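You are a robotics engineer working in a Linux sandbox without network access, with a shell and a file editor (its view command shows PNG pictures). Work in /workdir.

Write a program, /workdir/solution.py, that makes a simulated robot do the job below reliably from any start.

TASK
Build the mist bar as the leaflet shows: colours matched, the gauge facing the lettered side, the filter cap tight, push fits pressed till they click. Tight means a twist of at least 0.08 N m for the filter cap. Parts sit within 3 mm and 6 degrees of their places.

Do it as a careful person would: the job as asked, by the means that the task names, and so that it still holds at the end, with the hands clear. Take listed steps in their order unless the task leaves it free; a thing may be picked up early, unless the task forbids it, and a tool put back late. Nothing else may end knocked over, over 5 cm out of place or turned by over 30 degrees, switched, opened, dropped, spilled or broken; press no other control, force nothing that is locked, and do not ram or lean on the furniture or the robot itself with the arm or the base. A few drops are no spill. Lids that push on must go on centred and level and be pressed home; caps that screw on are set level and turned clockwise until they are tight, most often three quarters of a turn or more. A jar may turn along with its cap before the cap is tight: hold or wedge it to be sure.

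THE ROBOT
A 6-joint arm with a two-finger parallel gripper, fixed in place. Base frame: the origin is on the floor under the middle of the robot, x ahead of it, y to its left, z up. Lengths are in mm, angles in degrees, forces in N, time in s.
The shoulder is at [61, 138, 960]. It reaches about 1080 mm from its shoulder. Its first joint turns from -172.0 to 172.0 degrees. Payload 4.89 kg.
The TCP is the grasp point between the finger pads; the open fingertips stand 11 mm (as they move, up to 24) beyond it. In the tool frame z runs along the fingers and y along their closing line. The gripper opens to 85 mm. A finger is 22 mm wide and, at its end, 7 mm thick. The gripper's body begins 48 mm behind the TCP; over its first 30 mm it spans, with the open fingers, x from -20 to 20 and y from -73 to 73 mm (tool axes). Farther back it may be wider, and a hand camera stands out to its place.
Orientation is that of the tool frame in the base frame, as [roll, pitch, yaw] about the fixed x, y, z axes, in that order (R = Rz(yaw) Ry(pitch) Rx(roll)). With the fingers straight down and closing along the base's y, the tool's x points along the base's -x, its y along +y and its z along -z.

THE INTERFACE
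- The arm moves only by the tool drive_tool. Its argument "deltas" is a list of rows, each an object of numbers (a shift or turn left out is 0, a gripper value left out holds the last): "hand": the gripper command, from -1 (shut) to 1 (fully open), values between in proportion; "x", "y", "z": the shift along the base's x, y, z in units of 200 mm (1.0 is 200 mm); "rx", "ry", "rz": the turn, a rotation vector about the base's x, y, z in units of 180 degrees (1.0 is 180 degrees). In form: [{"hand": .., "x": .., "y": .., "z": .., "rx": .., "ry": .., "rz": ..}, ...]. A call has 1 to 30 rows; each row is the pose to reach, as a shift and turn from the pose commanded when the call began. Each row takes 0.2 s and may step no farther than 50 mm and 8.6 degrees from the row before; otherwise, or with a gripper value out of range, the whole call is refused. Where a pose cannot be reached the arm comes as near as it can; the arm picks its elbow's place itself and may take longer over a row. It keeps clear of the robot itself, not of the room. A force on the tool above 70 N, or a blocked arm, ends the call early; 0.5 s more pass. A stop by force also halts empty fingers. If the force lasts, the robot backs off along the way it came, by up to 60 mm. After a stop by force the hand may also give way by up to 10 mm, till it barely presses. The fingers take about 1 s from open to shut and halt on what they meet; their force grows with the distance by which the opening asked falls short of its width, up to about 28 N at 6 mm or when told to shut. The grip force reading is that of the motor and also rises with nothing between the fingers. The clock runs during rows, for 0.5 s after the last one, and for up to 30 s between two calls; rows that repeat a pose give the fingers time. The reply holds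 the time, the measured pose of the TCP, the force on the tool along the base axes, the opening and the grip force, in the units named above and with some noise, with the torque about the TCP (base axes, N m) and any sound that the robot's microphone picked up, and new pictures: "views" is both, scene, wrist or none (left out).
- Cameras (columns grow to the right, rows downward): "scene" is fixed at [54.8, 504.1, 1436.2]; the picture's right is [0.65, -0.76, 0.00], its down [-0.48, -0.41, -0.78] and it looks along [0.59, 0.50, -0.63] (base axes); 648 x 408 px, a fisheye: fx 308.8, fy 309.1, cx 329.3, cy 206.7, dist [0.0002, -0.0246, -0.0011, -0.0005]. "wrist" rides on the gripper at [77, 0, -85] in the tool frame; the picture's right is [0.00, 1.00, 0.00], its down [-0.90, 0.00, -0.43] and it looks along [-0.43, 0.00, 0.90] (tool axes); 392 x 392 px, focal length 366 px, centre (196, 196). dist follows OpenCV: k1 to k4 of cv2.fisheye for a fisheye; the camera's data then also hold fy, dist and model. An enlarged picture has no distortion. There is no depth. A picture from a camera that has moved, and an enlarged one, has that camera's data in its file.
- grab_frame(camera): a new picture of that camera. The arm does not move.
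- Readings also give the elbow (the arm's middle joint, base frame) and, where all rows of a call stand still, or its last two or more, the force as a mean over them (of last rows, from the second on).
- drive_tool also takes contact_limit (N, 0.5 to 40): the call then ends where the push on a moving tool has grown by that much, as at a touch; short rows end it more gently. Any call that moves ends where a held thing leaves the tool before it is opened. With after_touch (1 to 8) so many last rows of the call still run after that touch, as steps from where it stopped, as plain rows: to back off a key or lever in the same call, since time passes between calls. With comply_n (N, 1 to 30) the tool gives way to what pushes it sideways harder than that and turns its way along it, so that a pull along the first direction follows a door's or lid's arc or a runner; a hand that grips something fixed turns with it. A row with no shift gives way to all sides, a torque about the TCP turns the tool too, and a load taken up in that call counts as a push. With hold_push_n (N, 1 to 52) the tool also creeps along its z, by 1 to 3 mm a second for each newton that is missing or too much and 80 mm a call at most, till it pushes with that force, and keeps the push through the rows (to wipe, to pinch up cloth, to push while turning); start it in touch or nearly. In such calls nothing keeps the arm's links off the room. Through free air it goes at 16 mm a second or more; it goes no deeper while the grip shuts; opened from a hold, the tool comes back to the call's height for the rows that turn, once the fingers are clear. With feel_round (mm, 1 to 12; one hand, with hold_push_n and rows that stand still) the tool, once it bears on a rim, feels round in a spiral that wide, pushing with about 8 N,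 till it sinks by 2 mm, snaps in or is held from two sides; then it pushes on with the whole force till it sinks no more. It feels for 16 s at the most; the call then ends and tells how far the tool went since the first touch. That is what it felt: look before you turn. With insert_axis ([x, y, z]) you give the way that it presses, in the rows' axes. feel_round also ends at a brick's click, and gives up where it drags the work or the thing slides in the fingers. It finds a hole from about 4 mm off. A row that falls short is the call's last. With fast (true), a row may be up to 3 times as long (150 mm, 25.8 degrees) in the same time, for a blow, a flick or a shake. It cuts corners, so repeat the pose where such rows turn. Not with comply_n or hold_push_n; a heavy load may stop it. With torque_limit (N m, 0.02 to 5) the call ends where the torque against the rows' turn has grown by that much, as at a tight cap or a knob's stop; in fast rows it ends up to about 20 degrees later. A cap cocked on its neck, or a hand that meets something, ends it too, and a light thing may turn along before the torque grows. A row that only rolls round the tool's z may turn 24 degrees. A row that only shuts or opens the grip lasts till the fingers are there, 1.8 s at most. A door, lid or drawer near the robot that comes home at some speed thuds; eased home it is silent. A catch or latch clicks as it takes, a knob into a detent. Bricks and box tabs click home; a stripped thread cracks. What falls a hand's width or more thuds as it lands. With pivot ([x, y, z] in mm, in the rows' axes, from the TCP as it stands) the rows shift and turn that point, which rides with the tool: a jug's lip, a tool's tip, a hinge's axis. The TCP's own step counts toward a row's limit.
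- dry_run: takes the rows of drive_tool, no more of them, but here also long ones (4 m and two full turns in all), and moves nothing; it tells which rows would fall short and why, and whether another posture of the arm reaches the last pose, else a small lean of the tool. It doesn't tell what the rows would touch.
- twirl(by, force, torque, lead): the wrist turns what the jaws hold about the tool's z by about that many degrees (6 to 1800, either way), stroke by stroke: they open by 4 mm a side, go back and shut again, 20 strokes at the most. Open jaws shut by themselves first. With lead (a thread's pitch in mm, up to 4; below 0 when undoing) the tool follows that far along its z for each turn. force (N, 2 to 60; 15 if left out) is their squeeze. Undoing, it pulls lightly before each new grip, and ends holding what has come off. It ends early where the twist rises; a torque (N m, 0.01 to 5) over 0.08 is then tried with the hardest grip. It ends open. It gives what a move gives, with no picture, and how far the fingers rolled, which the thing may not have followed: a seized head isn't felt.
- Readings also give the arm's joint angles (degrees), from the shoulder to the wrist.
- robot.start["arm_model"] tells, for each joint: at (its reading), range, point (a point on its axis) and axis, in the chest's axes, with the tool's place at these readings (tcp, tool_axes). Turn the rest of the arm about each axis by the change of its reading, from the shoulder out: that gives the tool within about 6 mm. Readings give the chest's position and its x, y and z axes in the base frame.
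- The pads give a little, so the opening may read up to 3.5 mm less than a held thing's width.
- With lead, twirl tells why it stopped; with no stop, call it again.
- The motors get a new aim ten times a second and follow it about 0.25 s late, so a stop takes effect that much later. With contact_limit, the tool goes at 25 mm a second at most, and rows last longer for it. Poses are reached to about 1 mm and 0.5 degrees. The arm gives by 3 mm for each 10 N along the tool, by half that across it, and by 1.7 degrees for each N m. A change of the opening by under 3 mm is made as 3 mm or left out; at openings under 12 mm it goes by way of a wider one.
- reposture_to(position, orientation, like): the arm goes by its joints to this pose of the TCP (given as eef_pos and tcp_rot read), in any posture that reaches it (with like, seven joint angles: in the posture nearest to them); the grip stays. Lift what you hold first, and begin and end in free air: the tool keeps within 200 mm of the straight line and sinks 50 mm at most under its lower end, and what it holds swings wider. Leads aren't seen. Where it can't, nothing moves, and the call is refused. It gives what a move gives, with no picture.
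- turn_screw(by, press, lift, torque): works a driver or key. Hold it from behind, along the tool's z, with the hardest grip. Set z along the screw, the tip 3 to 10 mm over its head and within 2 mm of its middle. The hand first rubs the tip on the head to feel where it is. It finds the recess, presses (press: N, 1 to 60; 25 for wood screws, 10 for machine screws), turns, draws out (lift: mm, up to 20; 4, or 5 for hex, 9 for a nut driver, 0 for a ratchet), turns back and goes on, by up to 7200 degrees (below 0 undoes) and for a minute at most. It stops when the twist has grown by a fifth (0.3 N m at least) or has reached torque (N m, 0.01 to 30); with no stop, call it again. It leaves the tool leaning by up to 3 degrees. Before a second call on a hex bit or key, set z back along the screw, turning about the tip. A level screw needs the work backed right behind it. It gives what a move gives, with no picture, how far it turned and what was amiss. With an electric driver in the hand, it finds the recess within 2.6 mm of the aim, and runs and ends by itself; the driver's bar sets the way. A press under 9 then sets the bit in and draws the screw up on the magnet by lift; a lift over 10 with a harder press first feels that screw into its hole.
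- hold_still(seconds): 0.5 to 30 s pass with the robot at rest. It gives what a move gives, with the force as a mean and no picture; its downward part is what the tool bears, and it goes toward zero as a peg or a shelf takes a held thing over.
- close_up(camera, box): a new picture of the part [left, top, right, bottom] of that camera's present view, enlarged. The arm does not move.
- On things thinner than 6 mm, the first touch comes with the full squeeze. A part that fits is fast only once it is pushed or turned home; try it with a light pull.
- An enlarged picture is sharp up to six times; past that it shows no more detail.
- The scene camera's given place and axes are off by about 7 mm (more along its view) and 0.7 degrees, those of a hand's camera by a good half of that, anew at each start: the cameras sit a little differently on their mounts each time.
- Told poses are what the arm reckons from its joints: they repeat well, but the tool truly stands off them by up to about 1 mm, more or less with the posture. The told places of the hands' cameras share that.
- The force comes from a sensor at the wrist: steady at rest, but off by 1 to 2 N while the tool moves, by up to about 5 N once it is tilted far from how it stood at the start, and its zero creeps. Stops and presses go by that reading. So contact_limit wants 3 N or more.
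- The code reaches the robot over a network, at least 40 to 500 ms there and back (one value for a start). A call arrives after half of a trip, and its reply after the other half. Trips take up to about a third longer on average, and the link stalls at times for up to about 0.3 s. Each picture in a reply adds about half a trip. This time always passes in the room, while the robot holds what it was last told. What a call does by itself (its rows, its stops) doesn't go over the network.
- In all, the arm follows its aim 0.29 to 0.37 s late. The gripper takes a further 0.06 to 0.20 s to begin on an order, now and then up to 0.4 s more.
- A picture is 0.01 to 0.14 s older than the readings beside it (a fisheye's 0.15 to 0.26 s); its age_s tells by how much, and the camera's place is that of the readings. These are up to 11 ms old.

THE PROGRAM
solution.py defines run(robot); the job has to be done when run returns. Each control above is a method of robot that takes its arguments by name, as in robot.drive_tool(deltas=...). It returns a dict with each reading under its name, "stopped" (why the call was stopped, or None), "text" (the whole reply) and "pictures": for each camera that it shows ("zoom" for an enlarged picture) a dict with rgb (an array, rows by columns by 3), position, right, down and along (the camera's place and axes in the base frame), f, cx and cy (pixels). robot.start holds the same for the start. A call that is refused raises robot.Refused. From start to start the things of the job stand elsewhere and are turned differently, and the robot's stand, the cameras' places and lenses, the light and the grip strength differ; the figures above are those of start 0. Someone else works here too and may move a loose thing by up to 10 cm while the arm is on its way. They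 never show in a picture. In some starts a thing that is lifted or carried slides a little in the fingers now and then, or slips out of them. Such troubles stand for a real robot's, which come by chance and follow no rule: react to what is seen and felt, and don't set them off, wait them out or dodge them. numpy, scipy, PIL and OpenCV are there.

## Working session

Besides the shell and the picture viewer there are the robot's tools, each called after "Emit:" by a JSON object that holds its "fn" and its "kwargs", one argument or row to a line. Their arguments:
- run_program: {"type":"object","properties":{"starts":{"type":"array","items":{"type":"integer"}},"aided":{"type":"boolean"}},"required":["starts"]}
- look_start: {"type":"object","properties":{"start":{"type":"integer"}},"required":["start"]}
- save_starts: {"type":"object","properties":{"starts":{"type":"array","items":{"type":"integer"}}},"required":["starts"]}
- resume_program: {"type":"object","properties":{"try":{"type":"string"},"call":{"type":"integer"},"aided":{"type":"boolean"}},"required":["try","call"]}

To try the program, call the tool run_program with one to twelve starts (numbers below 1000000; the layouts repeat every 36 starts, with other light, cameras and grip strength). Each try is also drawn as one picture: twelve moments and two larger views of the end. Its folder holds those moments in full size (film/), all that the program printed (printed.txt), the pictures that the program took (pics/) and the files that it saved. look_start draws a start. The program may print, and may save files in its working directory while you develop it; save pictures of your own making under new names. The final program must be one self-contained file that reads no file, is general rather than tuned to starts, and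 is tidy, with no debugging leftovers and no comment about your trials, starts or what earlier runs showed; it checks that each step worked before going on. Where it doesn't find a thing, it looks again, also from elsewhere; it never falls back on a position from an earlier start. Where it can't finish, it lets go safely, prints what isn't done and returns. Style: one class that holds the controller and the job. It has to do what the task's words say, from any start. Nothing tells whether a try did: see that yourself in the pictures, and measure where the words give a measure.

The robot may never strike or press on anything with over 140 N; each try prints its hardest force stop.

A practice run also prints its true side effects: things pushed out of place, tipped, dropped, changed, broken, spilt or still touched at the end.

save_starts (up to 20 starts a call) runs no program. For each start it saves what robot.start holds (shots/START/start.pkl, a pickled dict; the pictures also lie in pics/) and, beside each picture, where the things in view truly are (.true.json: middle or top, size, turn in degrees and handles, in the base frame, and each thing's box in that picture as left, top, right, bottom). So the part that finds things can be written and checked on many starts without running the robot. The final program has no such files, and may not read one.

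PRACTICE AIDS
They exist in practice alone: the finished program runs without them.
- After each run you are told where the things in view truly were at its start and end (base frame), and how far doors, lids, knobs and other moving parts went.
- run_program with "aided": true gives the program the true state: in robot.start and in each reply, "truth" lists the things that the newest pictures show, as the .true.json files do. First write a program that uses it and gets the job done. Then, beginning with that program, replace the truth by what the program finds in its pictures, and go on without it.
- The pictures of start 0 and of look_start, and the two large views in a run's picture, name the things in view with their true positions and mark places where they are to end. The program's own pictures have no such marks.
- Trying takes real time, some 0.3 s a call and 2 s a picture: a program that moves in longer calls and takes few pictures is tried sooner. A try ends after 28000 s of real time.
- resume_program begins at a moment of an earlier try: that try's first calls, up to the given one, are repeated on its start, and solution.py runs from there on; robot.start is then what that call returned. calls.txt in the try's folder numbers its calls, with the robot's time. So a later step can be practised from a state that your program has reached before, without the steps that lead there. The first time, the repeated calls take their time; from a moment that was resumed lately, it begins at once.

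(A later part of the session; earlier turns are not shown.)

View /workdir/tmp/a.png

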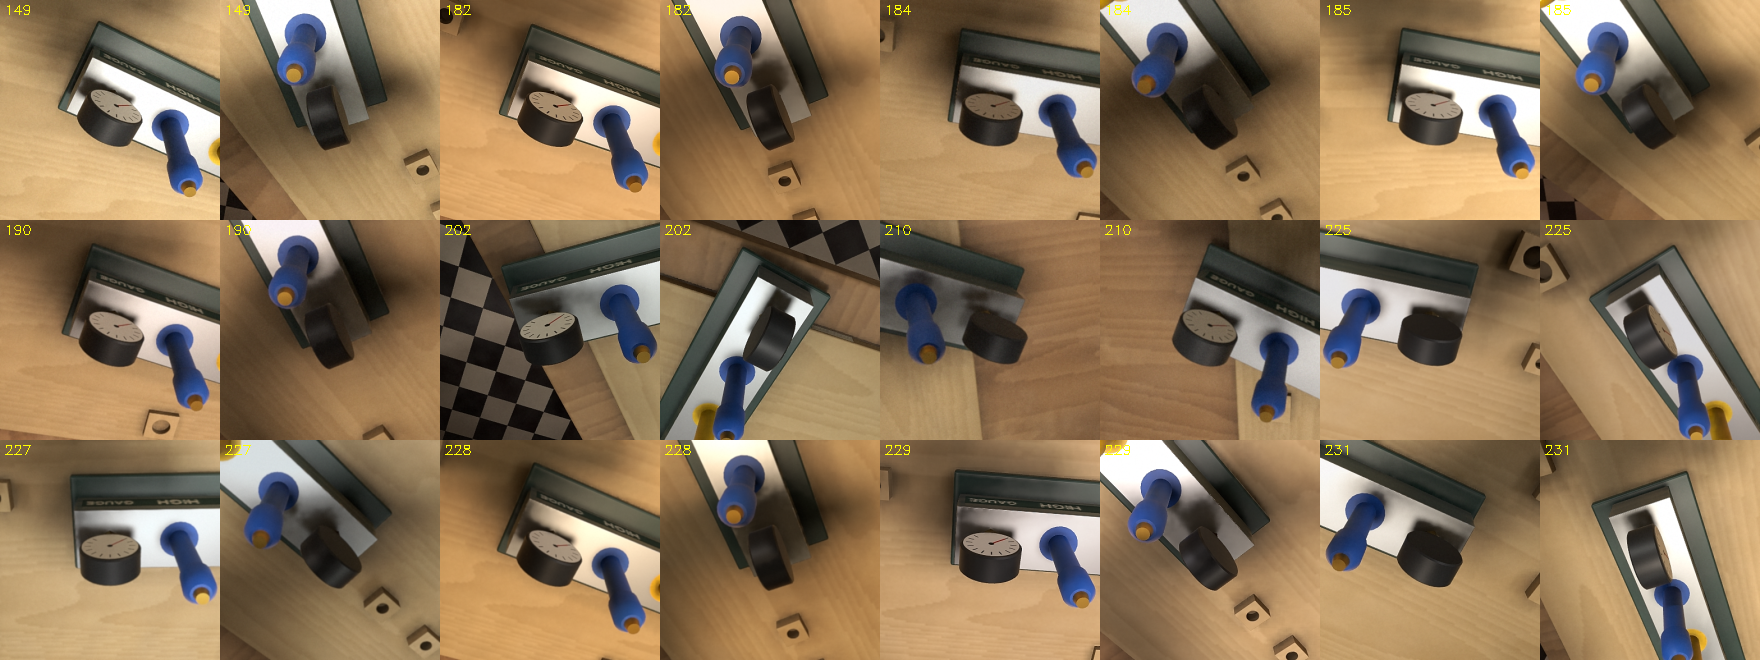

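```bash
cd /workdir && ls && wc -l src/*.py final.py && cat mk.sh && cat src/a_base.py
```

```text
__pycache__
cal0.py
dl.py
eng0.py
exp_common.py
final.py
fv.py
geo0.py
heldv.py
lg.sh
lib0.py
mk.sh
mont.py
ortho0.py
pics
runs
sheet.py
shots
solution.py
src
st.py
start0
survey.py
t1.py
t10.py
t11.py
t12.py
t13.py
t14.py
t15.py
t16.py
t17.py
t18.py
t2.py
t3.py
t4.py
t5.py
t6.py
t7.py
t8.py
t9.py
tmp
vw.py
   321 src/a_base.py
   147 src/b2_plan.py
   407 src/b_vision.py
   542 src/c_job.py
    33 src/dev_data.py
    74 src/dev_log.py
  1417 final.py
  2941 total
cd /workdir; cat src/a_base.py src/b_vision.py src/b2_plan.py src/c_job.py > final.py; cat final.py src/dev_log.py > solution.py; [ -n "$1" ] && echo "RESUME=$1" >> solution.py; python -m py_compile solution.py; wc -l final.py
"""Builds the mist bar with the wrist camera and the force sensor.

The manifold is found by its coloured rings, which also calibrate the camera.  Loose parts are found by
colour and measured by fitting their outlines.  Grasps are chosen against a height map of the bench; a part
that cannot go to its seat in one grasp is first laid down in a better way.  Lengths are mm, angles degrees.
"""
from itertools import compress, product
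from types import SimpleNamespace as Record

import cv2
import numpy as np
from scipy.spatial.transform import Rotation

UP = np.array([0.0, 0.0, 1.0])


# ---------------------------------------------------------------- poses (4 x 4 matrices, also in stacks)

def unit(v):
    return v / np.maximum(np.linalg.norm(v, axis=-1, keepdims=True), 1e-9)


def pose(position=(0, 0, 0), axes=np.eye(3)):
    T = np.eye(4)
    T[:3, :3], T[:3, 3] = axes, position
    return T


def shift(x=0.0, y=0.0, z=0.0):
    return pose((x, y, z))


def turn(x=0.0, y=0.0, z=0.0):
    return pose(axes=Rotation.from_rotvec([x, y, z], degrees=True).as_matrix())


def apply(T, points):
    return points @ np.swapaxes(T[..., :3, :3], -1, -2) + (T[:3, 3] if T.ndim == 2 else T[..., None, :3, 3])


def inverse(T):
    return np.linalg.inv(T)


def rotation_between(A, B):
    return Rotation.from_matrix(B[:3, :3] @ A[:3, :3].T).as_rotvec(degrees=True)


def angle(u, v):
    return np.degrees(np.arccos(np.clip((u * v).sum(-1), -1, 1)))


def length(v):
    return np.linalg.norm(v, axis=-1)


# ---------------------------------------------------------------- the robot

SHOULDER = np.array([60.0, 0.0, 960.0])
UPPER_ARM, FOREARM, WRIST_OFFSET, WRIST_LINK, HAND = 425.0, 392.0, 134.0, 100.0, 242.0
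JOINT_LOW = np.array([-165, -90, 10, -60, 22, -169])
JOINT_HIGH = np.array([165, 105, 150, 267, 158, 169])
DOWN = turn(x=180)
CAMERA = pose((77, 0, -85), np.array([[0, -0.903, -0.43], [1, 0, 0], [0, -0.43, 0.903]]))
FULL_GAP, PAD_HALF_WIDTH = 85.0, 11.0


def azimuth(point):
    return np.degrees(np.arctan2(point[1] - SHOULDER[1], point[0] - SHOULDER[0]))


def polar(bearing, radius, z):
    return apply(turn(z=bearing), np.array([radius, 0, z])) + SHOULDER * (1, 1, 0)


def arm(T):
    """Joint angles (nan beyond reach) and points along the wrist and forearm, for the tool poses T."""
    x, z = T[..., :3, 0], T[..., :3, 2]
    wrist = T[..., :3, 3] - HAND * z
    w = wrist - SHOULDER
    with np.errstate(invalid='ignore'):
        q1 = np.arctan2(w[..., 1], w[..., 0]) - np.arcsin(WRIST_OFFSET / length(w[..., :2]))
        out = np.stack([np.cos(q1), np.sin(q1), 0 * q1], -1)
        side = np.cross(UP, out)
        pitch = np.arctan2(-(z * out).sum(-1), -z[..., 2])
        link = np.cos(pitch)[..., None] * out - np.sin(pitch)[..., None] * UP
        end = w - WRIST_LINK * link - WRIST_OFFSET * side
        q3 = np.arccos((length(end) ** 2 - UPPER_ARM ** 2 - FOREARM ** 2) / (2 * UPPER_ARM * FOREARM))
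        q2 = (np.arctan2((end * out).sum(-1), end[..., 2])
              - np.arctan2(FOREARM * np.sin(q3), UPPER_ARM + FOREARM * np.cos(q3)))
        q5 = np.arccos(np.clip((z * side).sum(-1), -1, 1))
        q6 = np.arctan2(-(x * np.cross(z, link)).sum(-1), -(x * link).sum(-1))
    points = [wrist, wrist - WRIST_LINK * link, SHOULDER + end + WRIST_OFFSET / 2 * side, SHOULDER + end]
    return np.degrees(np.stack([q1, q2, q3, q2 + q3 - pitch, q5, q6], -1)), np.stack(points, -2)


def reachable(T):
    q = arm(T)[0]
    return ((q > JOINT_LOW) & (q < JOINT_HIGH)).all(-1)


def wrist_angles(T):
    """The angles that make up a tool orientation; blending them keeps the wrist inside its range."""
    T = T.copy()
    while np.isnan(arm(T)[0]).any():
        T[:3, 3] -= 5 * unit(T[:3, 3] - SHOULDER)
    q = arm(T)[0]
    return np.array([q[0], q[1] + q[2] - q[3], q[4], q[5]])


def wrist_orientation(a):
    return turn(z=a[0]) @ turn(y=a[1]) @ turn(x=90 - a[2]) @ turn(z=180 - a[3]) @ DOWN


def straight(start, goal, step):
    """Poses along the line from start to goal, `step` mm or 8 degrees apart at most."""
    way, spin = goal[:3, 3] - start[:3, 3], rotation_between(start, goal)
    count = int(max(length(way) / step, length(spin) / 8)) + 1
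    return [pose(start[:3, 3] + way * t, turn(*spin * t)[:3, :3] @ start[:3, :3])
            for t in np.arange(1, count + 1) / count]


def swing(start, goal, z, step):
    """Poses from above start to above goal at the height z, round the base and drawn in where they are too far."""
    ends = [np.r_[azimuth(T[:3, 3]), length((T[:3, 3] - SHOULDER)[:2]), wrist_angles(T)] for T in (start, goal)]
    count = int(max(1.1 * length(goal[:2, 3] - start[:2, 3]) / step, abs(ends[1] - ends[0])[2:].sum() / 9)) + 2
    path = []
    for bearing, radius, *angles in np.linspace(*ends, count):
        T = shift(*polar(bearing, radius, z)) @ wrist_orientation(angles)
        while not arm(T)[0][2] > JOINT_LOW[2] and radius > 400:
            radius -= 3
            T[:3, 3] = polar(bearing, radius, z)
        path.append(T)


def fingertip(gap):
    """How far the fingertips stand beyond the TCP."""
    return 24 - 57 * (1 - np.sqrt(1 - ((gap / 2 - 6) / 57) ** 2))


def hand_boxes(gap):
    """Boxes (x, y and z ranges) that hold the hand in the tool frame; the first six are the fingers."""
    tip, y = fingertip(gap), gap / 2
    halves = [((-11, 11), (y, y + 7.5), (tip - 38, tip)),
              ((-9, 9), (y + 7.5, y + 13), (tip - 45, tip - 6)),
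              ((-12, 12), (y + 7.5, y + 22), (tip - 50, tip - 35)),
              ((-14, 14), (0, y + 33), (-66, tip - 42)),
              ((-22, 22), (0, y + 15), (-66, tip - 38)),
              ((-24, 24), (0, max(70, y + 33)), (-100, -52))]
    boxes = [(x, (s * y0, s * y1), z) for x, (y0, y1), z in halves for s in (1, -1)]
    return boxes + [((-47, 47), (-47, 47), (-HAND, -76)), ((40, 104), (-22, 22), (-120, -77)),
                    ((-68, -40), (-24, 24), (-138, -82))]


def hand_points(gap):
    points = []
    for number, box in enumerate(hand_boxes(gap)):
        step = 4 if number < 4 else 10 if number < 12 else 16
        ticks = [np.linspace(a, b, int(abs(b - a) / step) + 2) for a, b in box]
        grid = np.stack(np.meshgrid(*ticks, indexing='ij'), -1)
        shell = np.ones(grid.shape[:3], bool)
        shell[1:-1, 1:-1, 1:-1] = False
        points.append(grid[shell])
    return np.concatenate(points).astype(np.float32)


# ---------------------------------------------------------------- shapes of the things

def round_section(radius=lambda t: 1.0, count=72):
    t = np.linspace(0, 2 * np.pi, count, endpoint=False)
    return np.stack([radius(t) * np.cos(t), radius(t) * np.sin(t)], -1)


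def box_section(a, b, step=3.0):
    corners = np.array([(a, -b), (a, b), (-a, b), (-a, -b), (a, -b)], float)
    return np.concatenate([np.linspace(p, q, int(length(q - p) / step), endpoint=False)
                           for p, q in zip(corners, corners[1:])])


def solid(profile, section=round_section(), frame=np.eye(4)):
    """A body swept from a section.  Profile rows are (scale, height, material of the band that follows)."""
    scale, height = np.array([row[:2] for row in profile], float).T
    count = len(section)
    rings = apply(frame, np.dstack([scale[:, None, None] * section, np.repeat(height[:, None], count, 1)]))
    ahead = np.roll(rings, -1, 1)
    normals = unit(np.cross(ahead[:-1] - rings[1:], ahead[1:] - rings[:-1]))
    edges, skin, bands = [], [], []
    for i, (_, _, material) in enumerate(profile[:-1]):
        rise, rim = rings[i + 1] - rings[i], ahead[i] - rings[i]
        pieces = int(length(rise).max() / 1.5) + 1
        rows = [rings[i] + rise * (k + 0.5) / pieces for k in range(pieces)]
        skin += rows + [rings[i]]
        if abs(height[i + 1] - height[i]) > 0.3:
            bands.append((rings[i:i + 2].reshape(-1, 3), material))
            edges += [(row, unit(rise), normals[i], np.roll(normals[i], 1, 0), np.zeros(count, bool),
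                       length(rise) / pieces) for row in rows]
        if i:
            edges.append((rings[i] + rim / 2, unit(rim), normals[i - 1], normals[i],
                          np.full(count, material != profile[i - 1][2]), length(rim)))
    return Record(edges=edges, skin=skin, bands=bands, frame=frame, scale=scale,
                  height=height + 1e-6 * np.arange(len(height)),
                  bearings=np.arctan2(section[:, 1], section[:, 0]), radii=length(section))


def shape(*solids):
    """Joins solids.  Each edge sample has a tangent, the normals on its two sides and its share of length."""
    points, tangents, left, right, seam, span = map(np.concatenate, zip(*[e for s in solids for e in s.edges]))
    centre = (points.min(0) + points.max(0)) / 2
    return Record(solids=solids, points=points, tangents=tangents, left=left, right=right, seam=seam, span=span,
                  skin=np.concatenate([row for s in solids for row in s.skin]), centre=centre,
                  bands=[band for s in solids for band in s.bands], radius=length(points - centre).max())


def end_over_end(thing):
    return shift(*thing.centre) @ turn(y=180) @ shift(*-thing.centre)


def block(a, b, low, high, frame=np.eye(4), step=3.0):
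    return solid([(0, low, 'side'), (1, low, 'side'), (1, high, 'top'), (0, high, 'top')],
                 box_section(a, b, step), frame)


def painted_ring(x, radius, height):
    return solid([(radius + 1, height, 'top'), (radius, height, 'paint'), (0, height, 'paint')], frame=shift(x=x))


def riser_shape(size):
    return shape(solid([(0, 0, 'brass'), (3.5, 0, 'brass'), (5, 2, 'brass'), (5, 14, 'body'), (7.5, 14, 'body'),
                        (7.5, size - 9, 'body'), (4, size - 9, 'brass'), (4, size - 2, 'brass'),
                        (2.7, size, 'brass'), (0, size, 'brass')]))


HEXAGON = round_section(lambda t: 1 / np.cos(t % (np.pi / 3) - np.pi / 6))
NOZZLE = shape(solid([(0, 0, 'hole'), (4.3, 0, 'body'), (9.5, 0, 'body'), (9.5, 16, 'body'), (6, 21, 'body'),
                      (4.5, 21, 'brass'), (3.5, 26, 'brass'), (0, 26, 'brass')]))
CARTRIDGE = shape(solid([(0, 0, 'body'), (6.6, 0, 'body'), (8, 2, 'body'), (8, 42, 'body'), (6.6, 44, 'body'),
                         (0, 44, 'body')]))
CAP = shape(solid([(0, 0, 'hole'), (12.5, 0, 'body'), (18.2, 0, 'body'), (18.2, 25, 'body'), (15.2, 30.5, 'top'),
                   (0, 30.5, 'top')]))
WHEEL = shape(solid([(0, 0, 'body'), (8, 0, 'body'), (8, 10.6, 'body'), (0, 10.6, 'body')]),
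              solid([(0, 10.5, 'body'), (17, 10.5, 'body'), (18.46, 12, 'body'), (18.46, 21, 'body'),
                     (17, 22.5, 'body'), (0, 22.5, 'body')], round_section(lambda t: 1 - 0.0563 * np.cos(8 * t), 96)),
              solid([(6, 22.5, 'body'), (4.9, 22.5, 'brass'), (3.9, 23.5, 'brass'), (0, 23.5, 'brass')]))
DIAL = shift(z=43)
GAUGE = shape(solid([(0, 0, 'brass'), (3.8, 0, 'brass'), (5, 2, 'brass'), (5, 14, 'brass'), (0, 14, 'brass')]),
              solid([(0, 13.7, 'brass'), (6.93, 13.7, 'brass'), (6.93, 25, 'brass'), (0, 25, 'brass')], HEXAGON,
                    turn(z=30)),
              solid([(0, -9.1, 'body'), (18.7, -9.1, 'body'), (20, -7.9, 'body'), (20, 7.9, 'body'), (18.7, 9.1, 'body'),
                     (0, 9.1, 'body')], frame=DIAL @ turn(x=90)))

# The manifold's frame lies in its top face; x runs from the filter to the gauge and the lettering faces -y.
MANIFOLD_HEIGHT, BOARD_THICKNESS = 38.0, 12.0
FILTER_X, VALVE_X, GAUGE_X, NECK_TOP = -125, -75, 125, 8.0
RINGS = {'red': -25, 'yellow': 25, 'blue': 75}
RISER_SIZES = {'red': 51, 'yellow': 63, 'blue': 75}
RING_MARKS = [painted_ring(x, 13.8, 0.35) for x in RINGS.values()]
FITTINGS = [solid([(12, 0, 'brass'), (12, NECK_TOP, 'brass'), (8.6, NECK_TOP, 'hole'), (0, NECK_TOP, 'hole')],
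                  frame=shift(x=FILTER_X)),
            solid([(7.8, 0, 'brass'), (7.8, 7, 'brass'), (0, 7, 'brass')], HEXAGON, shift(x=VALVE_X) @ turn(z=30)),
            solid([(4, 7, 'brass'), (4, 17, 'brass'), (3, 18, 'brass'), (0, 18, 'brass')], frame=shift(x=VALVE_X))]
RING_ROW = shape(*RING_MARKS)
MANIFOLD_TOP = shape(*RING_MARKS, *FITTINGS, painted_ring(GAUGE_X, 5.4, 0),
                     solid([(1.01, -0.2, 'side'), (1, -0.2, 'top'), (0.99, -0.2, 'top')], box_section(149.7, 22.8)))
MANIFOLD = shape(*FITTINGS, block(150, 23, -32, 0), block(155, 40, -MANIFOLD_HEIGHT, -32),
                 solid([(5, 0, 'brass'), (5, 16, 'brass'), (0, 16, 'brass')], frame=shift(-150, 0, -15) @ turn(y=-90)))

# The board's frame lies in its top face, with y away from the robot.  Holders are (x, y, half width, height).
BOARD_HALF = (390, 160)
BOARD = shape(block(*BOARD_HALF, -BOARD_THICKNESS, 0, step=6.0))
HOLDERS = [(215, -35, 12, 12), (275, -35, 12, 12), (335, -35, 12, 12), (-260, -32, 12, 12), (-215, -112, 15, 12),
           (0, 125, 15, 6)]


# ---------------------------------------------------------------- the parts, in the leaflet's order

LEANS = (0, 15, 30, 38, 45, 52, 60, 75, 90, 110, 135, 180)


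def grip(width, low, high, across=0.0, frame=np.eye(4), leans=LEANS):
    """Grasps that close along the frame's y on a patch: from low to high on its z, and `across` to each side."""
    x, z = np.meshgrid(np.arange(-across, across + 0.1), np.arange(low, high + 0.1))
    patch, tip, grasps = np.column_stack([x.ravel(), 0 * x.ravel(), z.ravel()]), fingertip(width), []
    for lean, side in product(leans, (1, -1)):
        T = turn(y=side * lean) @ DOWN
        corners = apply(T, np.array([(PAD_HALF_WIDTH, 0, tip), (-PAD_HALF_WIDTH, 0, tip)]))
        for beyond, lowest in product((4, 5.5, 7, 11, 15), np.linspace(low - 16, high - 3, 9)):
            G = shift(-side * beyond - side * (side * corners[:, 0]).min(), 0, lowest - corners[:, 2].min()) @ T
            points = apply(inverse(G), patch)
            inside = np.min([PAD_HALF_WIDTH - abs(points[:, 0]), tip - points[:, 2], points[:, 2] - tip + 34], 0)
            if inside.max() > 2.7:
                touch = patch[inside > 0]
                grasps.append(Record(pose=frame @ G, width=width, middle=apply(frame, touch.mean(0)), rough=False,
                                     cost=6 / inside.max() + 12 / (1 + length(np.ptp(touch, axis=0)))))
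    return grasps


def part(name, thing, colour, seat, entry, grasps, **traits):
    """A part meets its seat's mouth `entry` mm above the seat and is let go `short` mm above it.

    It looks alike after each `step` of spin; `looks` and `phases` are the spins that the search for it tries.
    """
    for grasp in grasps:
        grasp.cost += length(grasp.middle - thing.centre) / 25
    usual = dict(joint='push', short=0, step=15, stands=True, reversible=False, looks=(0,), phases=(0,))
    return Record(name=name, shape=thing, colour=colour, seat=seat, entry=entry, grasps=grasps, **usual | traits)


PARTS = {each.name: each for each in [
    part('filter cartridge', CARTRIDGE, 'grey', shift(x=FILTER_X, z=-20), 28, grip(16, 2, 42),
         joint='drop', short=13, reversible=True),
    part('filter cap', CAP, 'grey', shift(x=FILTER_X, z=0.8), 23, grip(36, 1, 25), joint='screw', short=5.8),
    part('valve wheel', WHEEL, 'green', shift(x=VALVE_X, z=7.8) @ turn(z=22.5), 10.2, grip(37, 12, 21, 3),
         step=45, phases=(0, 15, 30)),
    *[part(f'{colour} riser', riser_shape(size), colour, shift(x=RINGS[colour], z=-14), 14, grip(15, 14, size - 9),
           stands=False) for colour, size in RISER_SIZES.items()],
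    *[part(f'{colour} nozzle', NOZZLE, colour, shift(x=RINGS[colour], z=size - 23), 9, grip(19, 0, 16))
      for colour, size in RISER_SIZES.items()],
    part('gauge', GAUGE, 'grey', shift(x=GAUGE_X, z=-14), 14,
         [grasp for spin in (0, 180) for grasp in grip(18, -12, 12, 12, DIAL @ turn(z=spin), LEANS[:6])
          + grip(40, -1, 1, 8, DIAL @ turn(z=spin + 90))], step=360, stands=False, looks=(90, 0))]}
```

```bash
cd /workdir && cat src/c_job.py | head -420
```

```text
# ---------------------------------------------------------------- the controller and the job

BENCH_HEIGHTS = (720, 745, 770, 795, 820)
SLIDES = [(0, 0, 0), (0, 3, 0), (0, 3, 6), (0, 3, -6), (3, 2, 0), (-3, 2, 0), (0, 0, 6), (0, 0, -6), (0, 6, 0)]
SEARCH_BEARINGS, SEARCH_RADII = (40, 15, 65, -10, 90, -35, 115, -60), (600, 680, 510)


class MistBarBuilder:
    def __init__(self, robot):
        self.robot, self.reply = robot, robot.start
        self.opening, self.mount = FULL_GAP, np.eye(4)
        self.board = self.bench = self.manifold = self.held = None
        self.loose, self.mounted, self.sockets, self.maps = {}, [], [], {}
        self.clicked, self.zero = False, np.zeros(3)
        self.dice = np.random.default_rng(0)

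    # ------------------------------------------------------------ moving

    def note(self, reply):
        self.reply = reply
        self.clicked |= any(line.startswith('heard') and ('snap' in line or 'click' in line)
                            for line in reply['text'].splitlines())
        return reply

    def tool(self):
        return pose(self.reply['eef_pos'], Rotation.from_euler('xyz', self.reply['tcp_rot'], degrees=True).as_matrix())

    def drive(self, path, **options):
        """Runs through the poses, reckoned from where the tool is.  False if something stopped it."""
        origin = self.tool()
        for first in range(0, len(path), 30):
            rows = [dict(zip(('x', 'y', 'z', 'rx', 'ry', 'rz'),
                             map(float, [*(T[:3, 3] - origin[:3, 3]) / 200, *rotation_between(origin, T) / 180])),
                         hand=float(2 * self.opening / FULL_GAP - 1)) for T in path[first:first + 30]]
            reply = self.note(self.robot.drive_tool(deltas=rows, **options))
            if reply['stopped'] or 'out of reach' in reply['text']:
                return False
            origin = path[first + len(rows) - 1]
        return True

    def move(self, goal, step=25.0, **options):
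        return self.drive(straight(self.tool(), goal, step) + [goal], **options)

    def set_opening(self, gap):
        self.opening = min(gap, FULL_GAP)
        self.drive([self.tool()] * 2)

    def things(self, without=()):
        poses = {name: self.manifold @ PARTS[name].seat for name in self.mounted} | self.loose
        return [(MANIFOLD, self.manifold)] + [(PARTS[name].shape, T) for name, T in poses.items() if name not in without]

    def land(self, without=()):
        things = self.things(without)
        key = b''.join(T.tobytes() for _, T in things) + self.board.tobytes()
        if key not in self.maps:
            self.maps = dict(list(self.maps.items())[-2:])
            self.maps[key] = terrain(self.board, things)
        return self.maps[key]

    def cloud(self):
        """Points on the hand and on what it holds, in the tool frame."""
        other = hand_points(self.opening) if self.held is None else apply(self.held.pose, self.held.shape.skin[::7])
        return np.concatenate([hand_points(self.reply['finger_gap']), other])

    def travel(self, goal):
        """Goes up, over and down to the goal, no higher than the things on the way call for."""
        start, step = self.tool(), 42.0 if self.held is None else 25.0
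        z = max(start[2, 3], goal[2, 3])
        path = swing(start, goal, z, step)
        if self.board is not None:
            land = self.land()
            for _ in range(2):
                z += max(0, 15 - headroom(land, 'wide', path, self.cloud()).min(), -arm_headroom(land, path).min())
                path = swing(start, goal, z, step)
        marks = [start, path[0], *path, path[-1], goal, goal]
        return self.drive([T for a, b in zip(marks, marks[1:]) for T in straight(a, b, 1.15 * step)])

    # ------------------------------------------------------------ looking

    def picture(self, point=None, radius=None):
        """The wrist camera's view, or an enlargement of what lies within the radius of the point."""
        if point is None:
            picture = self.robot.grab_frame(camera='wrist')['pictures']['wrist']
        else:
            lens = self.robot.start['pictures']['wrist']
            whole = Record(camera=self.tool() @ CAMERA @ self.mount, f=lens['f'], centre=np.array([lens['cx'], lens['cy']]))
            size = len(lens['rgb'])
            half = np.clip(radius * scale_at(whole, point), size / 12, size / 2)
            centre = np.clip(project(whole, point), half, size - half)
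            box = [float(edge) for edge in np.round([*centre - half, *centre + half], 2)]
            picture = self.robot.close_up(camera='wrist', box=box)['pictures']['zoom']
        return make_view(picture, self.mount, self.reply['finger_gap'])

    def wide_view(self):
        """The whole picture, with what the hand holds masked like the fingers."""
        view = self.picture()
        if self.held is not None:
            view.fingers |= spread_out(silhouette(view, [(self.held.shape, self.tool() @ self.held.pose)]), 4)
        return view

    def viewpoints(self, point, distance, leans):
        """Free tool poses from which the camera looks at the point, and the wrist roll of each."""
        options = list(product(range(-150, 151, 15), leans))
        poses = np.array([turn(z=azimuth(point)) @ turn(y=-out) @ turn(x=side) @ turn(z=180 + roll) @ DOWN
                          for roll, (out, side) in options])
        cameras = poses @ CAMERA
        poses[:, :3, 3] = point - distance * cameras[:, :3, 2] - cameras[:, :3, 3]
        land, cloud = self.land(), self.cloud()
        free = (reachable(poses) & (headroom(land, 'wide', poses, cloud) > 25) & (arm_headroom(land, poses) > 0)
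                & (apply(poses, cloud)[..., 2].min(1) > self.board[2, 3] + 90))
        return poses[free], np.array([roll for roll, _ in options])[free]

    def lookouts(self, point, distance, count, slant=30):
        """Poses for `count` steep and open views of the point, from well different directions."""
        poses, rolls = self.viewpoints(point, distance, list(product((-20, 0, 15, 30, 45), (-15, 0, 15))))
        if not len(poses):
            return self.lookouts(point, distance + 40, count) if distance < 600 else []
        sight, land = (poses @ CAMERA)[:, :3, 2], self.land(list(self.loose))
        around = point + 12 * np.r_[np.eye(3), -np.eye(3)[:2]]
        hidden = np.array([out_of_sight(land, around, point - distance * s).mean() for s in sight])
        cost = (np.maximum(angle(sight, -UP) - slant, 0) / 15 + angle(poses[:, :3, 2], -UP) / 60 + abs(rolls) / 200
                + 3 * hidden)
        apart = 4 * np.maximum(1 - angle(sight[:, None], sight) / 45, 0)
        if count == 1:
            return [poses[cost.argmin()]]
        pair = np.unravel_index((cost[:, None] + cost + apart).argmin(), apart.shape)
        return sorted(poses[list(pair)], key=lambda T: length(rotation_between(self.tool(), T)))

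    def overview(self, bearing, radius):
        self.travel(shift(*polar(bearing, radius, 1230)) @ turn(z=bearing + 180) @ DOWN @ turn(y=5))
        return self.picture()

    def find_bench(self, radius):
        """Finds the manifold from high up, then the board under it."""
        for bearing in SEARCH_BEARINGS:
            view = self.overview(bearing, radius)
            spot = spot_manifold(view, BENCH_HEIGHTS)
            if spot.score > 0.8:
                found = fit([view], MANIFOLD, spot.pose, (5, 5, 15, 0.01, 0.01, 3), (6, 4, 3, 2, 2))
                middle = found.pose[:3, 3]
                behind = np.clip(length((middle - SHOULDER)[:2]) - 200, 450, max(SEARCH_RADII))
                views = [view] + [self.overview(azimuth(middle) + side, behind) for side in (-22, 22)]
                board = spot_board(views, found.pose)
                if board.score > 0.7:
                    self.manifold, self.board = found.pose, board.pose
                    return True
        return False

    def calibrate(self):
        """Solves for the camera's seat on the hand and the manifold's pose from many views of the rings."""
        middle = apply(self.manifold, RING_ROW.centre)
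        poses, rolls = self.viewpoints(middle, 270, list(product((-25, 0, 25, 45), (-30, 0, 30))))
        keep = (angle((poses @ CAMERA)[:, :3, 2], -UP) < 55) & (abs(rolls) < 130)
        poses, rolls = poses[keep], rolls[keep]
        chosen = [np.argmin(abs(rolls) + angle(poses[:, :3, 2], -UP))]
        while len(chosen) < 9:
            likeness = np.einsum('aij,bij,j->ab', poses[:, :3, :3], poses[chosen, :3, :3], [1, 1, 4])
            chosen.append(likeness.max(1).argmin())
        views = []
        for k in sorted(chosen, key=lambda k: rolls[k]):
            self.travel(poses[k])
            views.append(self.picture(middle, 90))
        rough = fit(views, MANIFOLD, self.manifold, (6, 6, 12, 0.01, 0.01, 3), (10, 10, 7, 7, 5, 3), mount=np.eye(4))
        fine = fit(views, RING_ROW, rough.pose, (3, 3, 3, 0.01, 0.01, 2), (5, 4, 3, 2, 1, 1, 0.7), mount=rough.mount)
        if fine.quality < 0.5:
            return False
        self.manifold, self.mount = fine.pose, fine.mount
        self.board[2, 3] = self.manifold[2, 3] - MANIFOLD_HEIGHT
        return True

    def look_over(self, points, slant=15, distance=440):
        """A wide view of each of the points."""
        views, self.opening = [], FULL_GAP if self.held is None else self.opening
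        for point in points:
            for T in self.lookouts(point, distance, 1, slant):
                self.travel(T)
                views.append(self.wide_view())
        return views

    def stations(self, columns):
        """Points whose wide views cover the board and the bench round it."""
        xs = np.linspace(-345, 345, columns)
        return apply(self.board, np.array([(x, -150, 0) for x in xs] + [(x, 90, 0) for x in xs[::-1]]))

    def look_closely(self, point, radius=55):
        views, self.opening = [], FULL_GAP
        for T in self.lookouts(point, 250, 2):
            self.travel(T)
            views.append(self.picture(point, radius))
        return views

    def get_bearings(self):
        """Finds the bench and the manifold, calibrates the camera and takes stock of the parts."""
        if not any(self.find_bench(radius) and self.calibrate() for radius in SEARCH_RADII):
            return False
        views = self.look_over(self.stations(4))
        self.board = fit(views, BOARD, self.board, (8, 8, 0.01, 0.01, 0.01, 2), (12, 8, 5, 3, 2, 2), self.land()).pose
        wood = board_hues(views, self.board)
        self.bench = Record(board=self.board, wood=wood, corners=bench_outline(views, self.board, wood))
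        self.take_stock(views)
        self.sockets = [pose(T[:3, 3]) for name, T in self.loose.items() if 'riser' in name and T[2, 2] > 0.98]
        return True

    def missing(self):
        return [part for name, part in PARTS.items() if name not in self.loose and name not in self.mounted]

    def take_stock(self, views, on_manifold=False):
        """Looks closely at whatever in the views may be a missing part, beside the manifold or also on it."""
        def known():
            return self.things()[1:] if on_manifold else self.things()

        for blob in find_blobs(views, self.bench, known(), {part.colour for part in self.missing()})[:24]:
            explained = any(length(apply(T, thing.skin) - blob.point).min() < 9 for thing, T in known())
            if not explained and any(part.colour == blob.colour for part in self.missing()):
                self.identify(self.look_closely(blob.point), blob, known())

    def identify(self, views, blob, known):
        rivals = [part for name, part in PARTS.items() if part.colour == blob.colour and name not in self.mounted]
        if views:
            found = max((recognise(views, part, blob.point, self.bench, self.land(), known) for part in rivals),
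                        key=lambda found: found.merit)
            if found.quality > 0.45 and found.cover > 0.05:
                T = settled(found.part.shape, found.pose, self.board)
                self.loose[found.part.name] = face_forward(T, views, self.board) if found.part.shape is GAUGE else T

    def search(self, part, near):
        """Looks for a part round the place where it was last, then all over the bench and on the manifold."""
        ends = apply(self.manifold, np.array([(-70, 0, 0), (70, 0, 0)]))
        for points, on_manifold in (([] if near is None else [near], False), (self.stations(4), False), (ends, True),
                                    (self.stations(5), False)):
            views = self.look_over(points)
            if views:
                self.take_stock(views, on_manifold)
            if part.name in self.loose:
                return True
        return False

    def track_manifold(self, views):
        """Corrects the manifold's pose from the views.  False if it isn't about where it was."""
        start = raised(self.manifold, self.board[2, 3] + MANIFOLD_HEIGHT - self.manifold[2, 3])
        found = fit(views, MANIFOLD_TOP, start, (1.5, 1.5, 0.15, 0.01, 0.01, 0.7), (4, 3, 2, 1.5, 1, 0.7), self.land())
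        if found.quality > 0.4:
            self.manifold = found.pose
        return found.quality > 0.4

    def find_manifold(self):
        """Finds the manifold anew after it has been moved."""
        before = self.manifold
        for slant in (10, 30):
            for view in self.look_over([before[:3, 3]], slant):
                rough = spot_manifold(view, [before[2, 3]]).pose
                self.manifold = fit([view], MANIFOLD_TOP, rough, (4, 4, 0.1, 0.01, 0.01, 3), (6, 4, 3, 2)).pose
                if self.track_manifold([view] + self.look_over([self.manifold[:3, 3]], 30, 300)):
                    return True
                self.manifold = before
        return False

    def look_at_manifold(self, point):
        """Close views of a point given in the manifold's frame, wherever the manifold now is."""
        views = self.look_closely(apply(self.manifold, point), 75)
        if not self.track_manifold(views) and self.find_manifold():
            views = self.look_closely(apply(self.manifold, point), 75)
        return views

    # ------------------------------------------------------------ handling

    def plan(self, part, mishaps):
        """The part's next move.  After mishaps the choice of grasp is varied."""
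        return plan_move(part, self.loose[part.name], self.manifold @ part.seat, self.board, self.things([part.name]),
                         self.sockets, lambda count: self.dice.uniform(0, 0.7 * mishaps, count))

    def clear_of(self, thing, T, tool, margin):
        """The tool pose, raised till the hand is above the thing."""
        lowest = apply(tool, hand_points(self.opening))[:, 2].min()
        return raised(tool, max(apply(T, thing.points)[:, 2].max() + margin - lowest, 20))

    def has_room(self, tool):
        return reachable(tool) and headroom(self.land(), 'exact', tool, hand_points(self.held.width)) > -1

    def force(self):
        return np.array(self.reply['contact_force']) - self.zero

    def tare(self):
        self.drive([self.tool()] * 3)
        self.zero = np.array(self.reply['contact_force'])

    def lower(self, goal, tries=1):
        """Goes down to the goal or to a touch, and tells how far above the goal it ended."""
        for _ in range(tries):
            before = self.tool()[2, 3]
            if self.move(goal, 5, contact_limit=4) or not goal[2, 3] + 1 < self.tool()[2, 3] < before - 1.5:
                break
        return self.tool()[2, 3] - goal[2, 3]

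    def holding(self):
        return self.reply['finger_gap'] > 4 and 'left the tool' not in (self.reply['stopped'] or '')

    def let_go(self, opening):
        """Opens the fingers and draws them up clear of the part.  Tells where the part was last."""
        thing, T = self.held.shape, self.tool() @ self.held.pose
        self.held = None
        self.set_opening(opening)
        self.move(self.clear_of(thing, T, self.tool(), 12), 12)
        return apply(T, thing.centre)

    def pick(self, part, plan, standard):
        """Checks from close above that the part is still there, grips it and lifts it."""
        T, self.opening = self.loose[part.name], plan.start.opening
        goal = plan.start.pose @ plan.grasp.pose
        self.travel(self.clear_of(part.shape, T, goal, 10))
        centre = apply(T, part.shape.centre)
        view = self.picture(centre, part.shape.radius + 15)
        del self.loose[part.name]
        found = fit([view], part.shape, T, (2, 2, 0.1, 0.1, 0.1, 5), (4, 3, 2, 1.5, 1, 0.7), self.land())
        if found.quality < standard or length(apply(found.pose, part.shape.centre) - centre) > 6:
            return False
        goal = found.pose @ inverse(T) @ goal
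        self.move(self.clear_of(part.shape, found.pose, goal, 8))
        short = self.lower(goal, 3)
        if self.reply['stopped']:
            self.move(raised(self.tool(), 1.0))
        self.held = Record(shape=part.shape, width=plan.grasp.width,
                           pose=inverse(self.tool()) @ goal @ inverse(plan.grasp.pose))
        if short < 2.5:
            self.set_opening(0)
            if -4.5 < self.reply['finger_gap'] - plan.grasp.width < 3:
                lifted = raised(self.tool(), 32)
                if any(self.holding() and self.move(lifted, 5, contact_limit=4) for _ in range(2)):
                    return True
                if self.holding():
                    self.lower(goal)
        self.let_go(plan.start.opening)
        return False

    def measure_held(self):
        """Corrects the part's pose in the fingers where it has slid or swung.  False if no pose fits the picture."""
        tool, thing, known = self.tool(), self.held.shape, self.held.pose
        view = self.picture(apply(tool @ known, thing.centre), thing.radius + 14)
        view.camera = inverse(tool) @ view.camera
        pads = shift(z=fingertip(self.held.width) - 8)
        leeway, reaches = (1.5, 0.5, 1.5, 1, 3, 1), (4, 3, 2, 1.5, 1, 0.7, 0.5)
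        fits = [fit([view], thing, known, (0.3, 0.5, 0.3, 1, 0.5, 1), reaches[3:]),
                fit([view], thing, known, leeway, reaches)]
        fits += [fit([view], thing, shift(x, 0, z) @ pads @ turn(y=swung) @ inverse(pads) @ known, leeway, reaches[2:])
                 for x, z, swung in SLIDES]
        merits = [found.quality - min(0.035 * length((found.pose - known)[:3, 3]), 0.13) for found in fits]
        if max(merits) > 0.4:
            self.held.pose = fits[np.argmax(merits)].pose
        return max(merits) > 0.4

    def aim(self, part, place):
        """Carries the part over its place on the manifold and measures both.  Gives the tool pose that joins them."""
        mouth = part.entry - part.short
        for _ in range(3):
            self.travel(raised(self.manifold @ place @ inverse(self.held.pose), mouth + 12))
            if not (self.holding() and self.measure_held()):
                return None
            if not self.track_manifold([self.wide_view()]) and self.find_manifold():
                continue
            goal = self.manifold @ place @ inverse(self.held.pose)
            if not self.has_room(goal):
                return None
            if length(rotation_between(self.tool(), goal)) < 6 and length((self.tool() - goal)[:2, 3]) < 6:
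                self.move(raised(goal, mouth + 3), 6)
                return goal if self.holding() else None
        return None

    def nudge(self, down):
        """One short step down, giving way to what pushes sideways."""
        side = np.clip(0.1 * self.force()[:2], -0.8, 0.8)
        self.drive([shift(*side, -down) @ self.tool()] * 3)

    def ease_in(self, goal, push):
        """Steps down till the goal is reached, the push is, or a click is heard.  Tells how far is left."""
        for _ in range(24):
            left = self.tool()[2, 3] - goal[2, 3]
            if self.clicked or left < 0.3 or self.force()[2] > push or not self.holding():
                break
            self.nudge(min(left + 0.3, 2.0))
        return left

    def ease_off(self):
        for _ in range(6):
            if self.force()[2] > 3:
                self.nudge(-0.3 * self.force()[2])

    def insert(self, part, goal, press):
        """Feels the part into its seat, and with `press` pushes it till it clicks.  False if that fails."""
        self.tare()
        self.clicked, mouth = False, part.entry - part.short
        self.lower(goal)
        left = self.ease_in(goal, 8)
        if mouth / 2 < left < mouth + 4 and self.holding() and not self.clicked:
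            self.drive([self.tool()] * 2, hold_push_n=10, feel_round=4, insert_axis=[0, 0, -1])
            left = self.ease_in(goal, 16)
        if press and left < mouth / 2:
            self.ease_in(raised(goal, -5), 34)
        self.ease_off()
        return self.clicked if press else left < mouth / 2

    def fit_in(self, part, plan):
        """Puts the held part into its place on the manifold.  If it won't go, it is drawn out and aimed anew."""
        place = inverse(self.manifold) @ plan.end.pose
        for _ in range(2):
            goal = self.aim(part, place)
            if goal is None:
                break
            if self.insert(part, goal if plan.final else raised(goal, 2.5), plan.final and part.joint == 'push'):
                return True
            if not (self.holding() and self.move(raised(self.tool(), part.entry + 5), 5, contact_limit=8)):
                return self.holding()
        return False

    def lay_down(self, place, grasp):
        """Sets the held part down at a place on the bench.  False if it has slid or left the fingers on the way."""
        self.travel(raised(place @ grasp.pose, 25))
        if not (self.holding() and self.measure_held()):
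            return False
```

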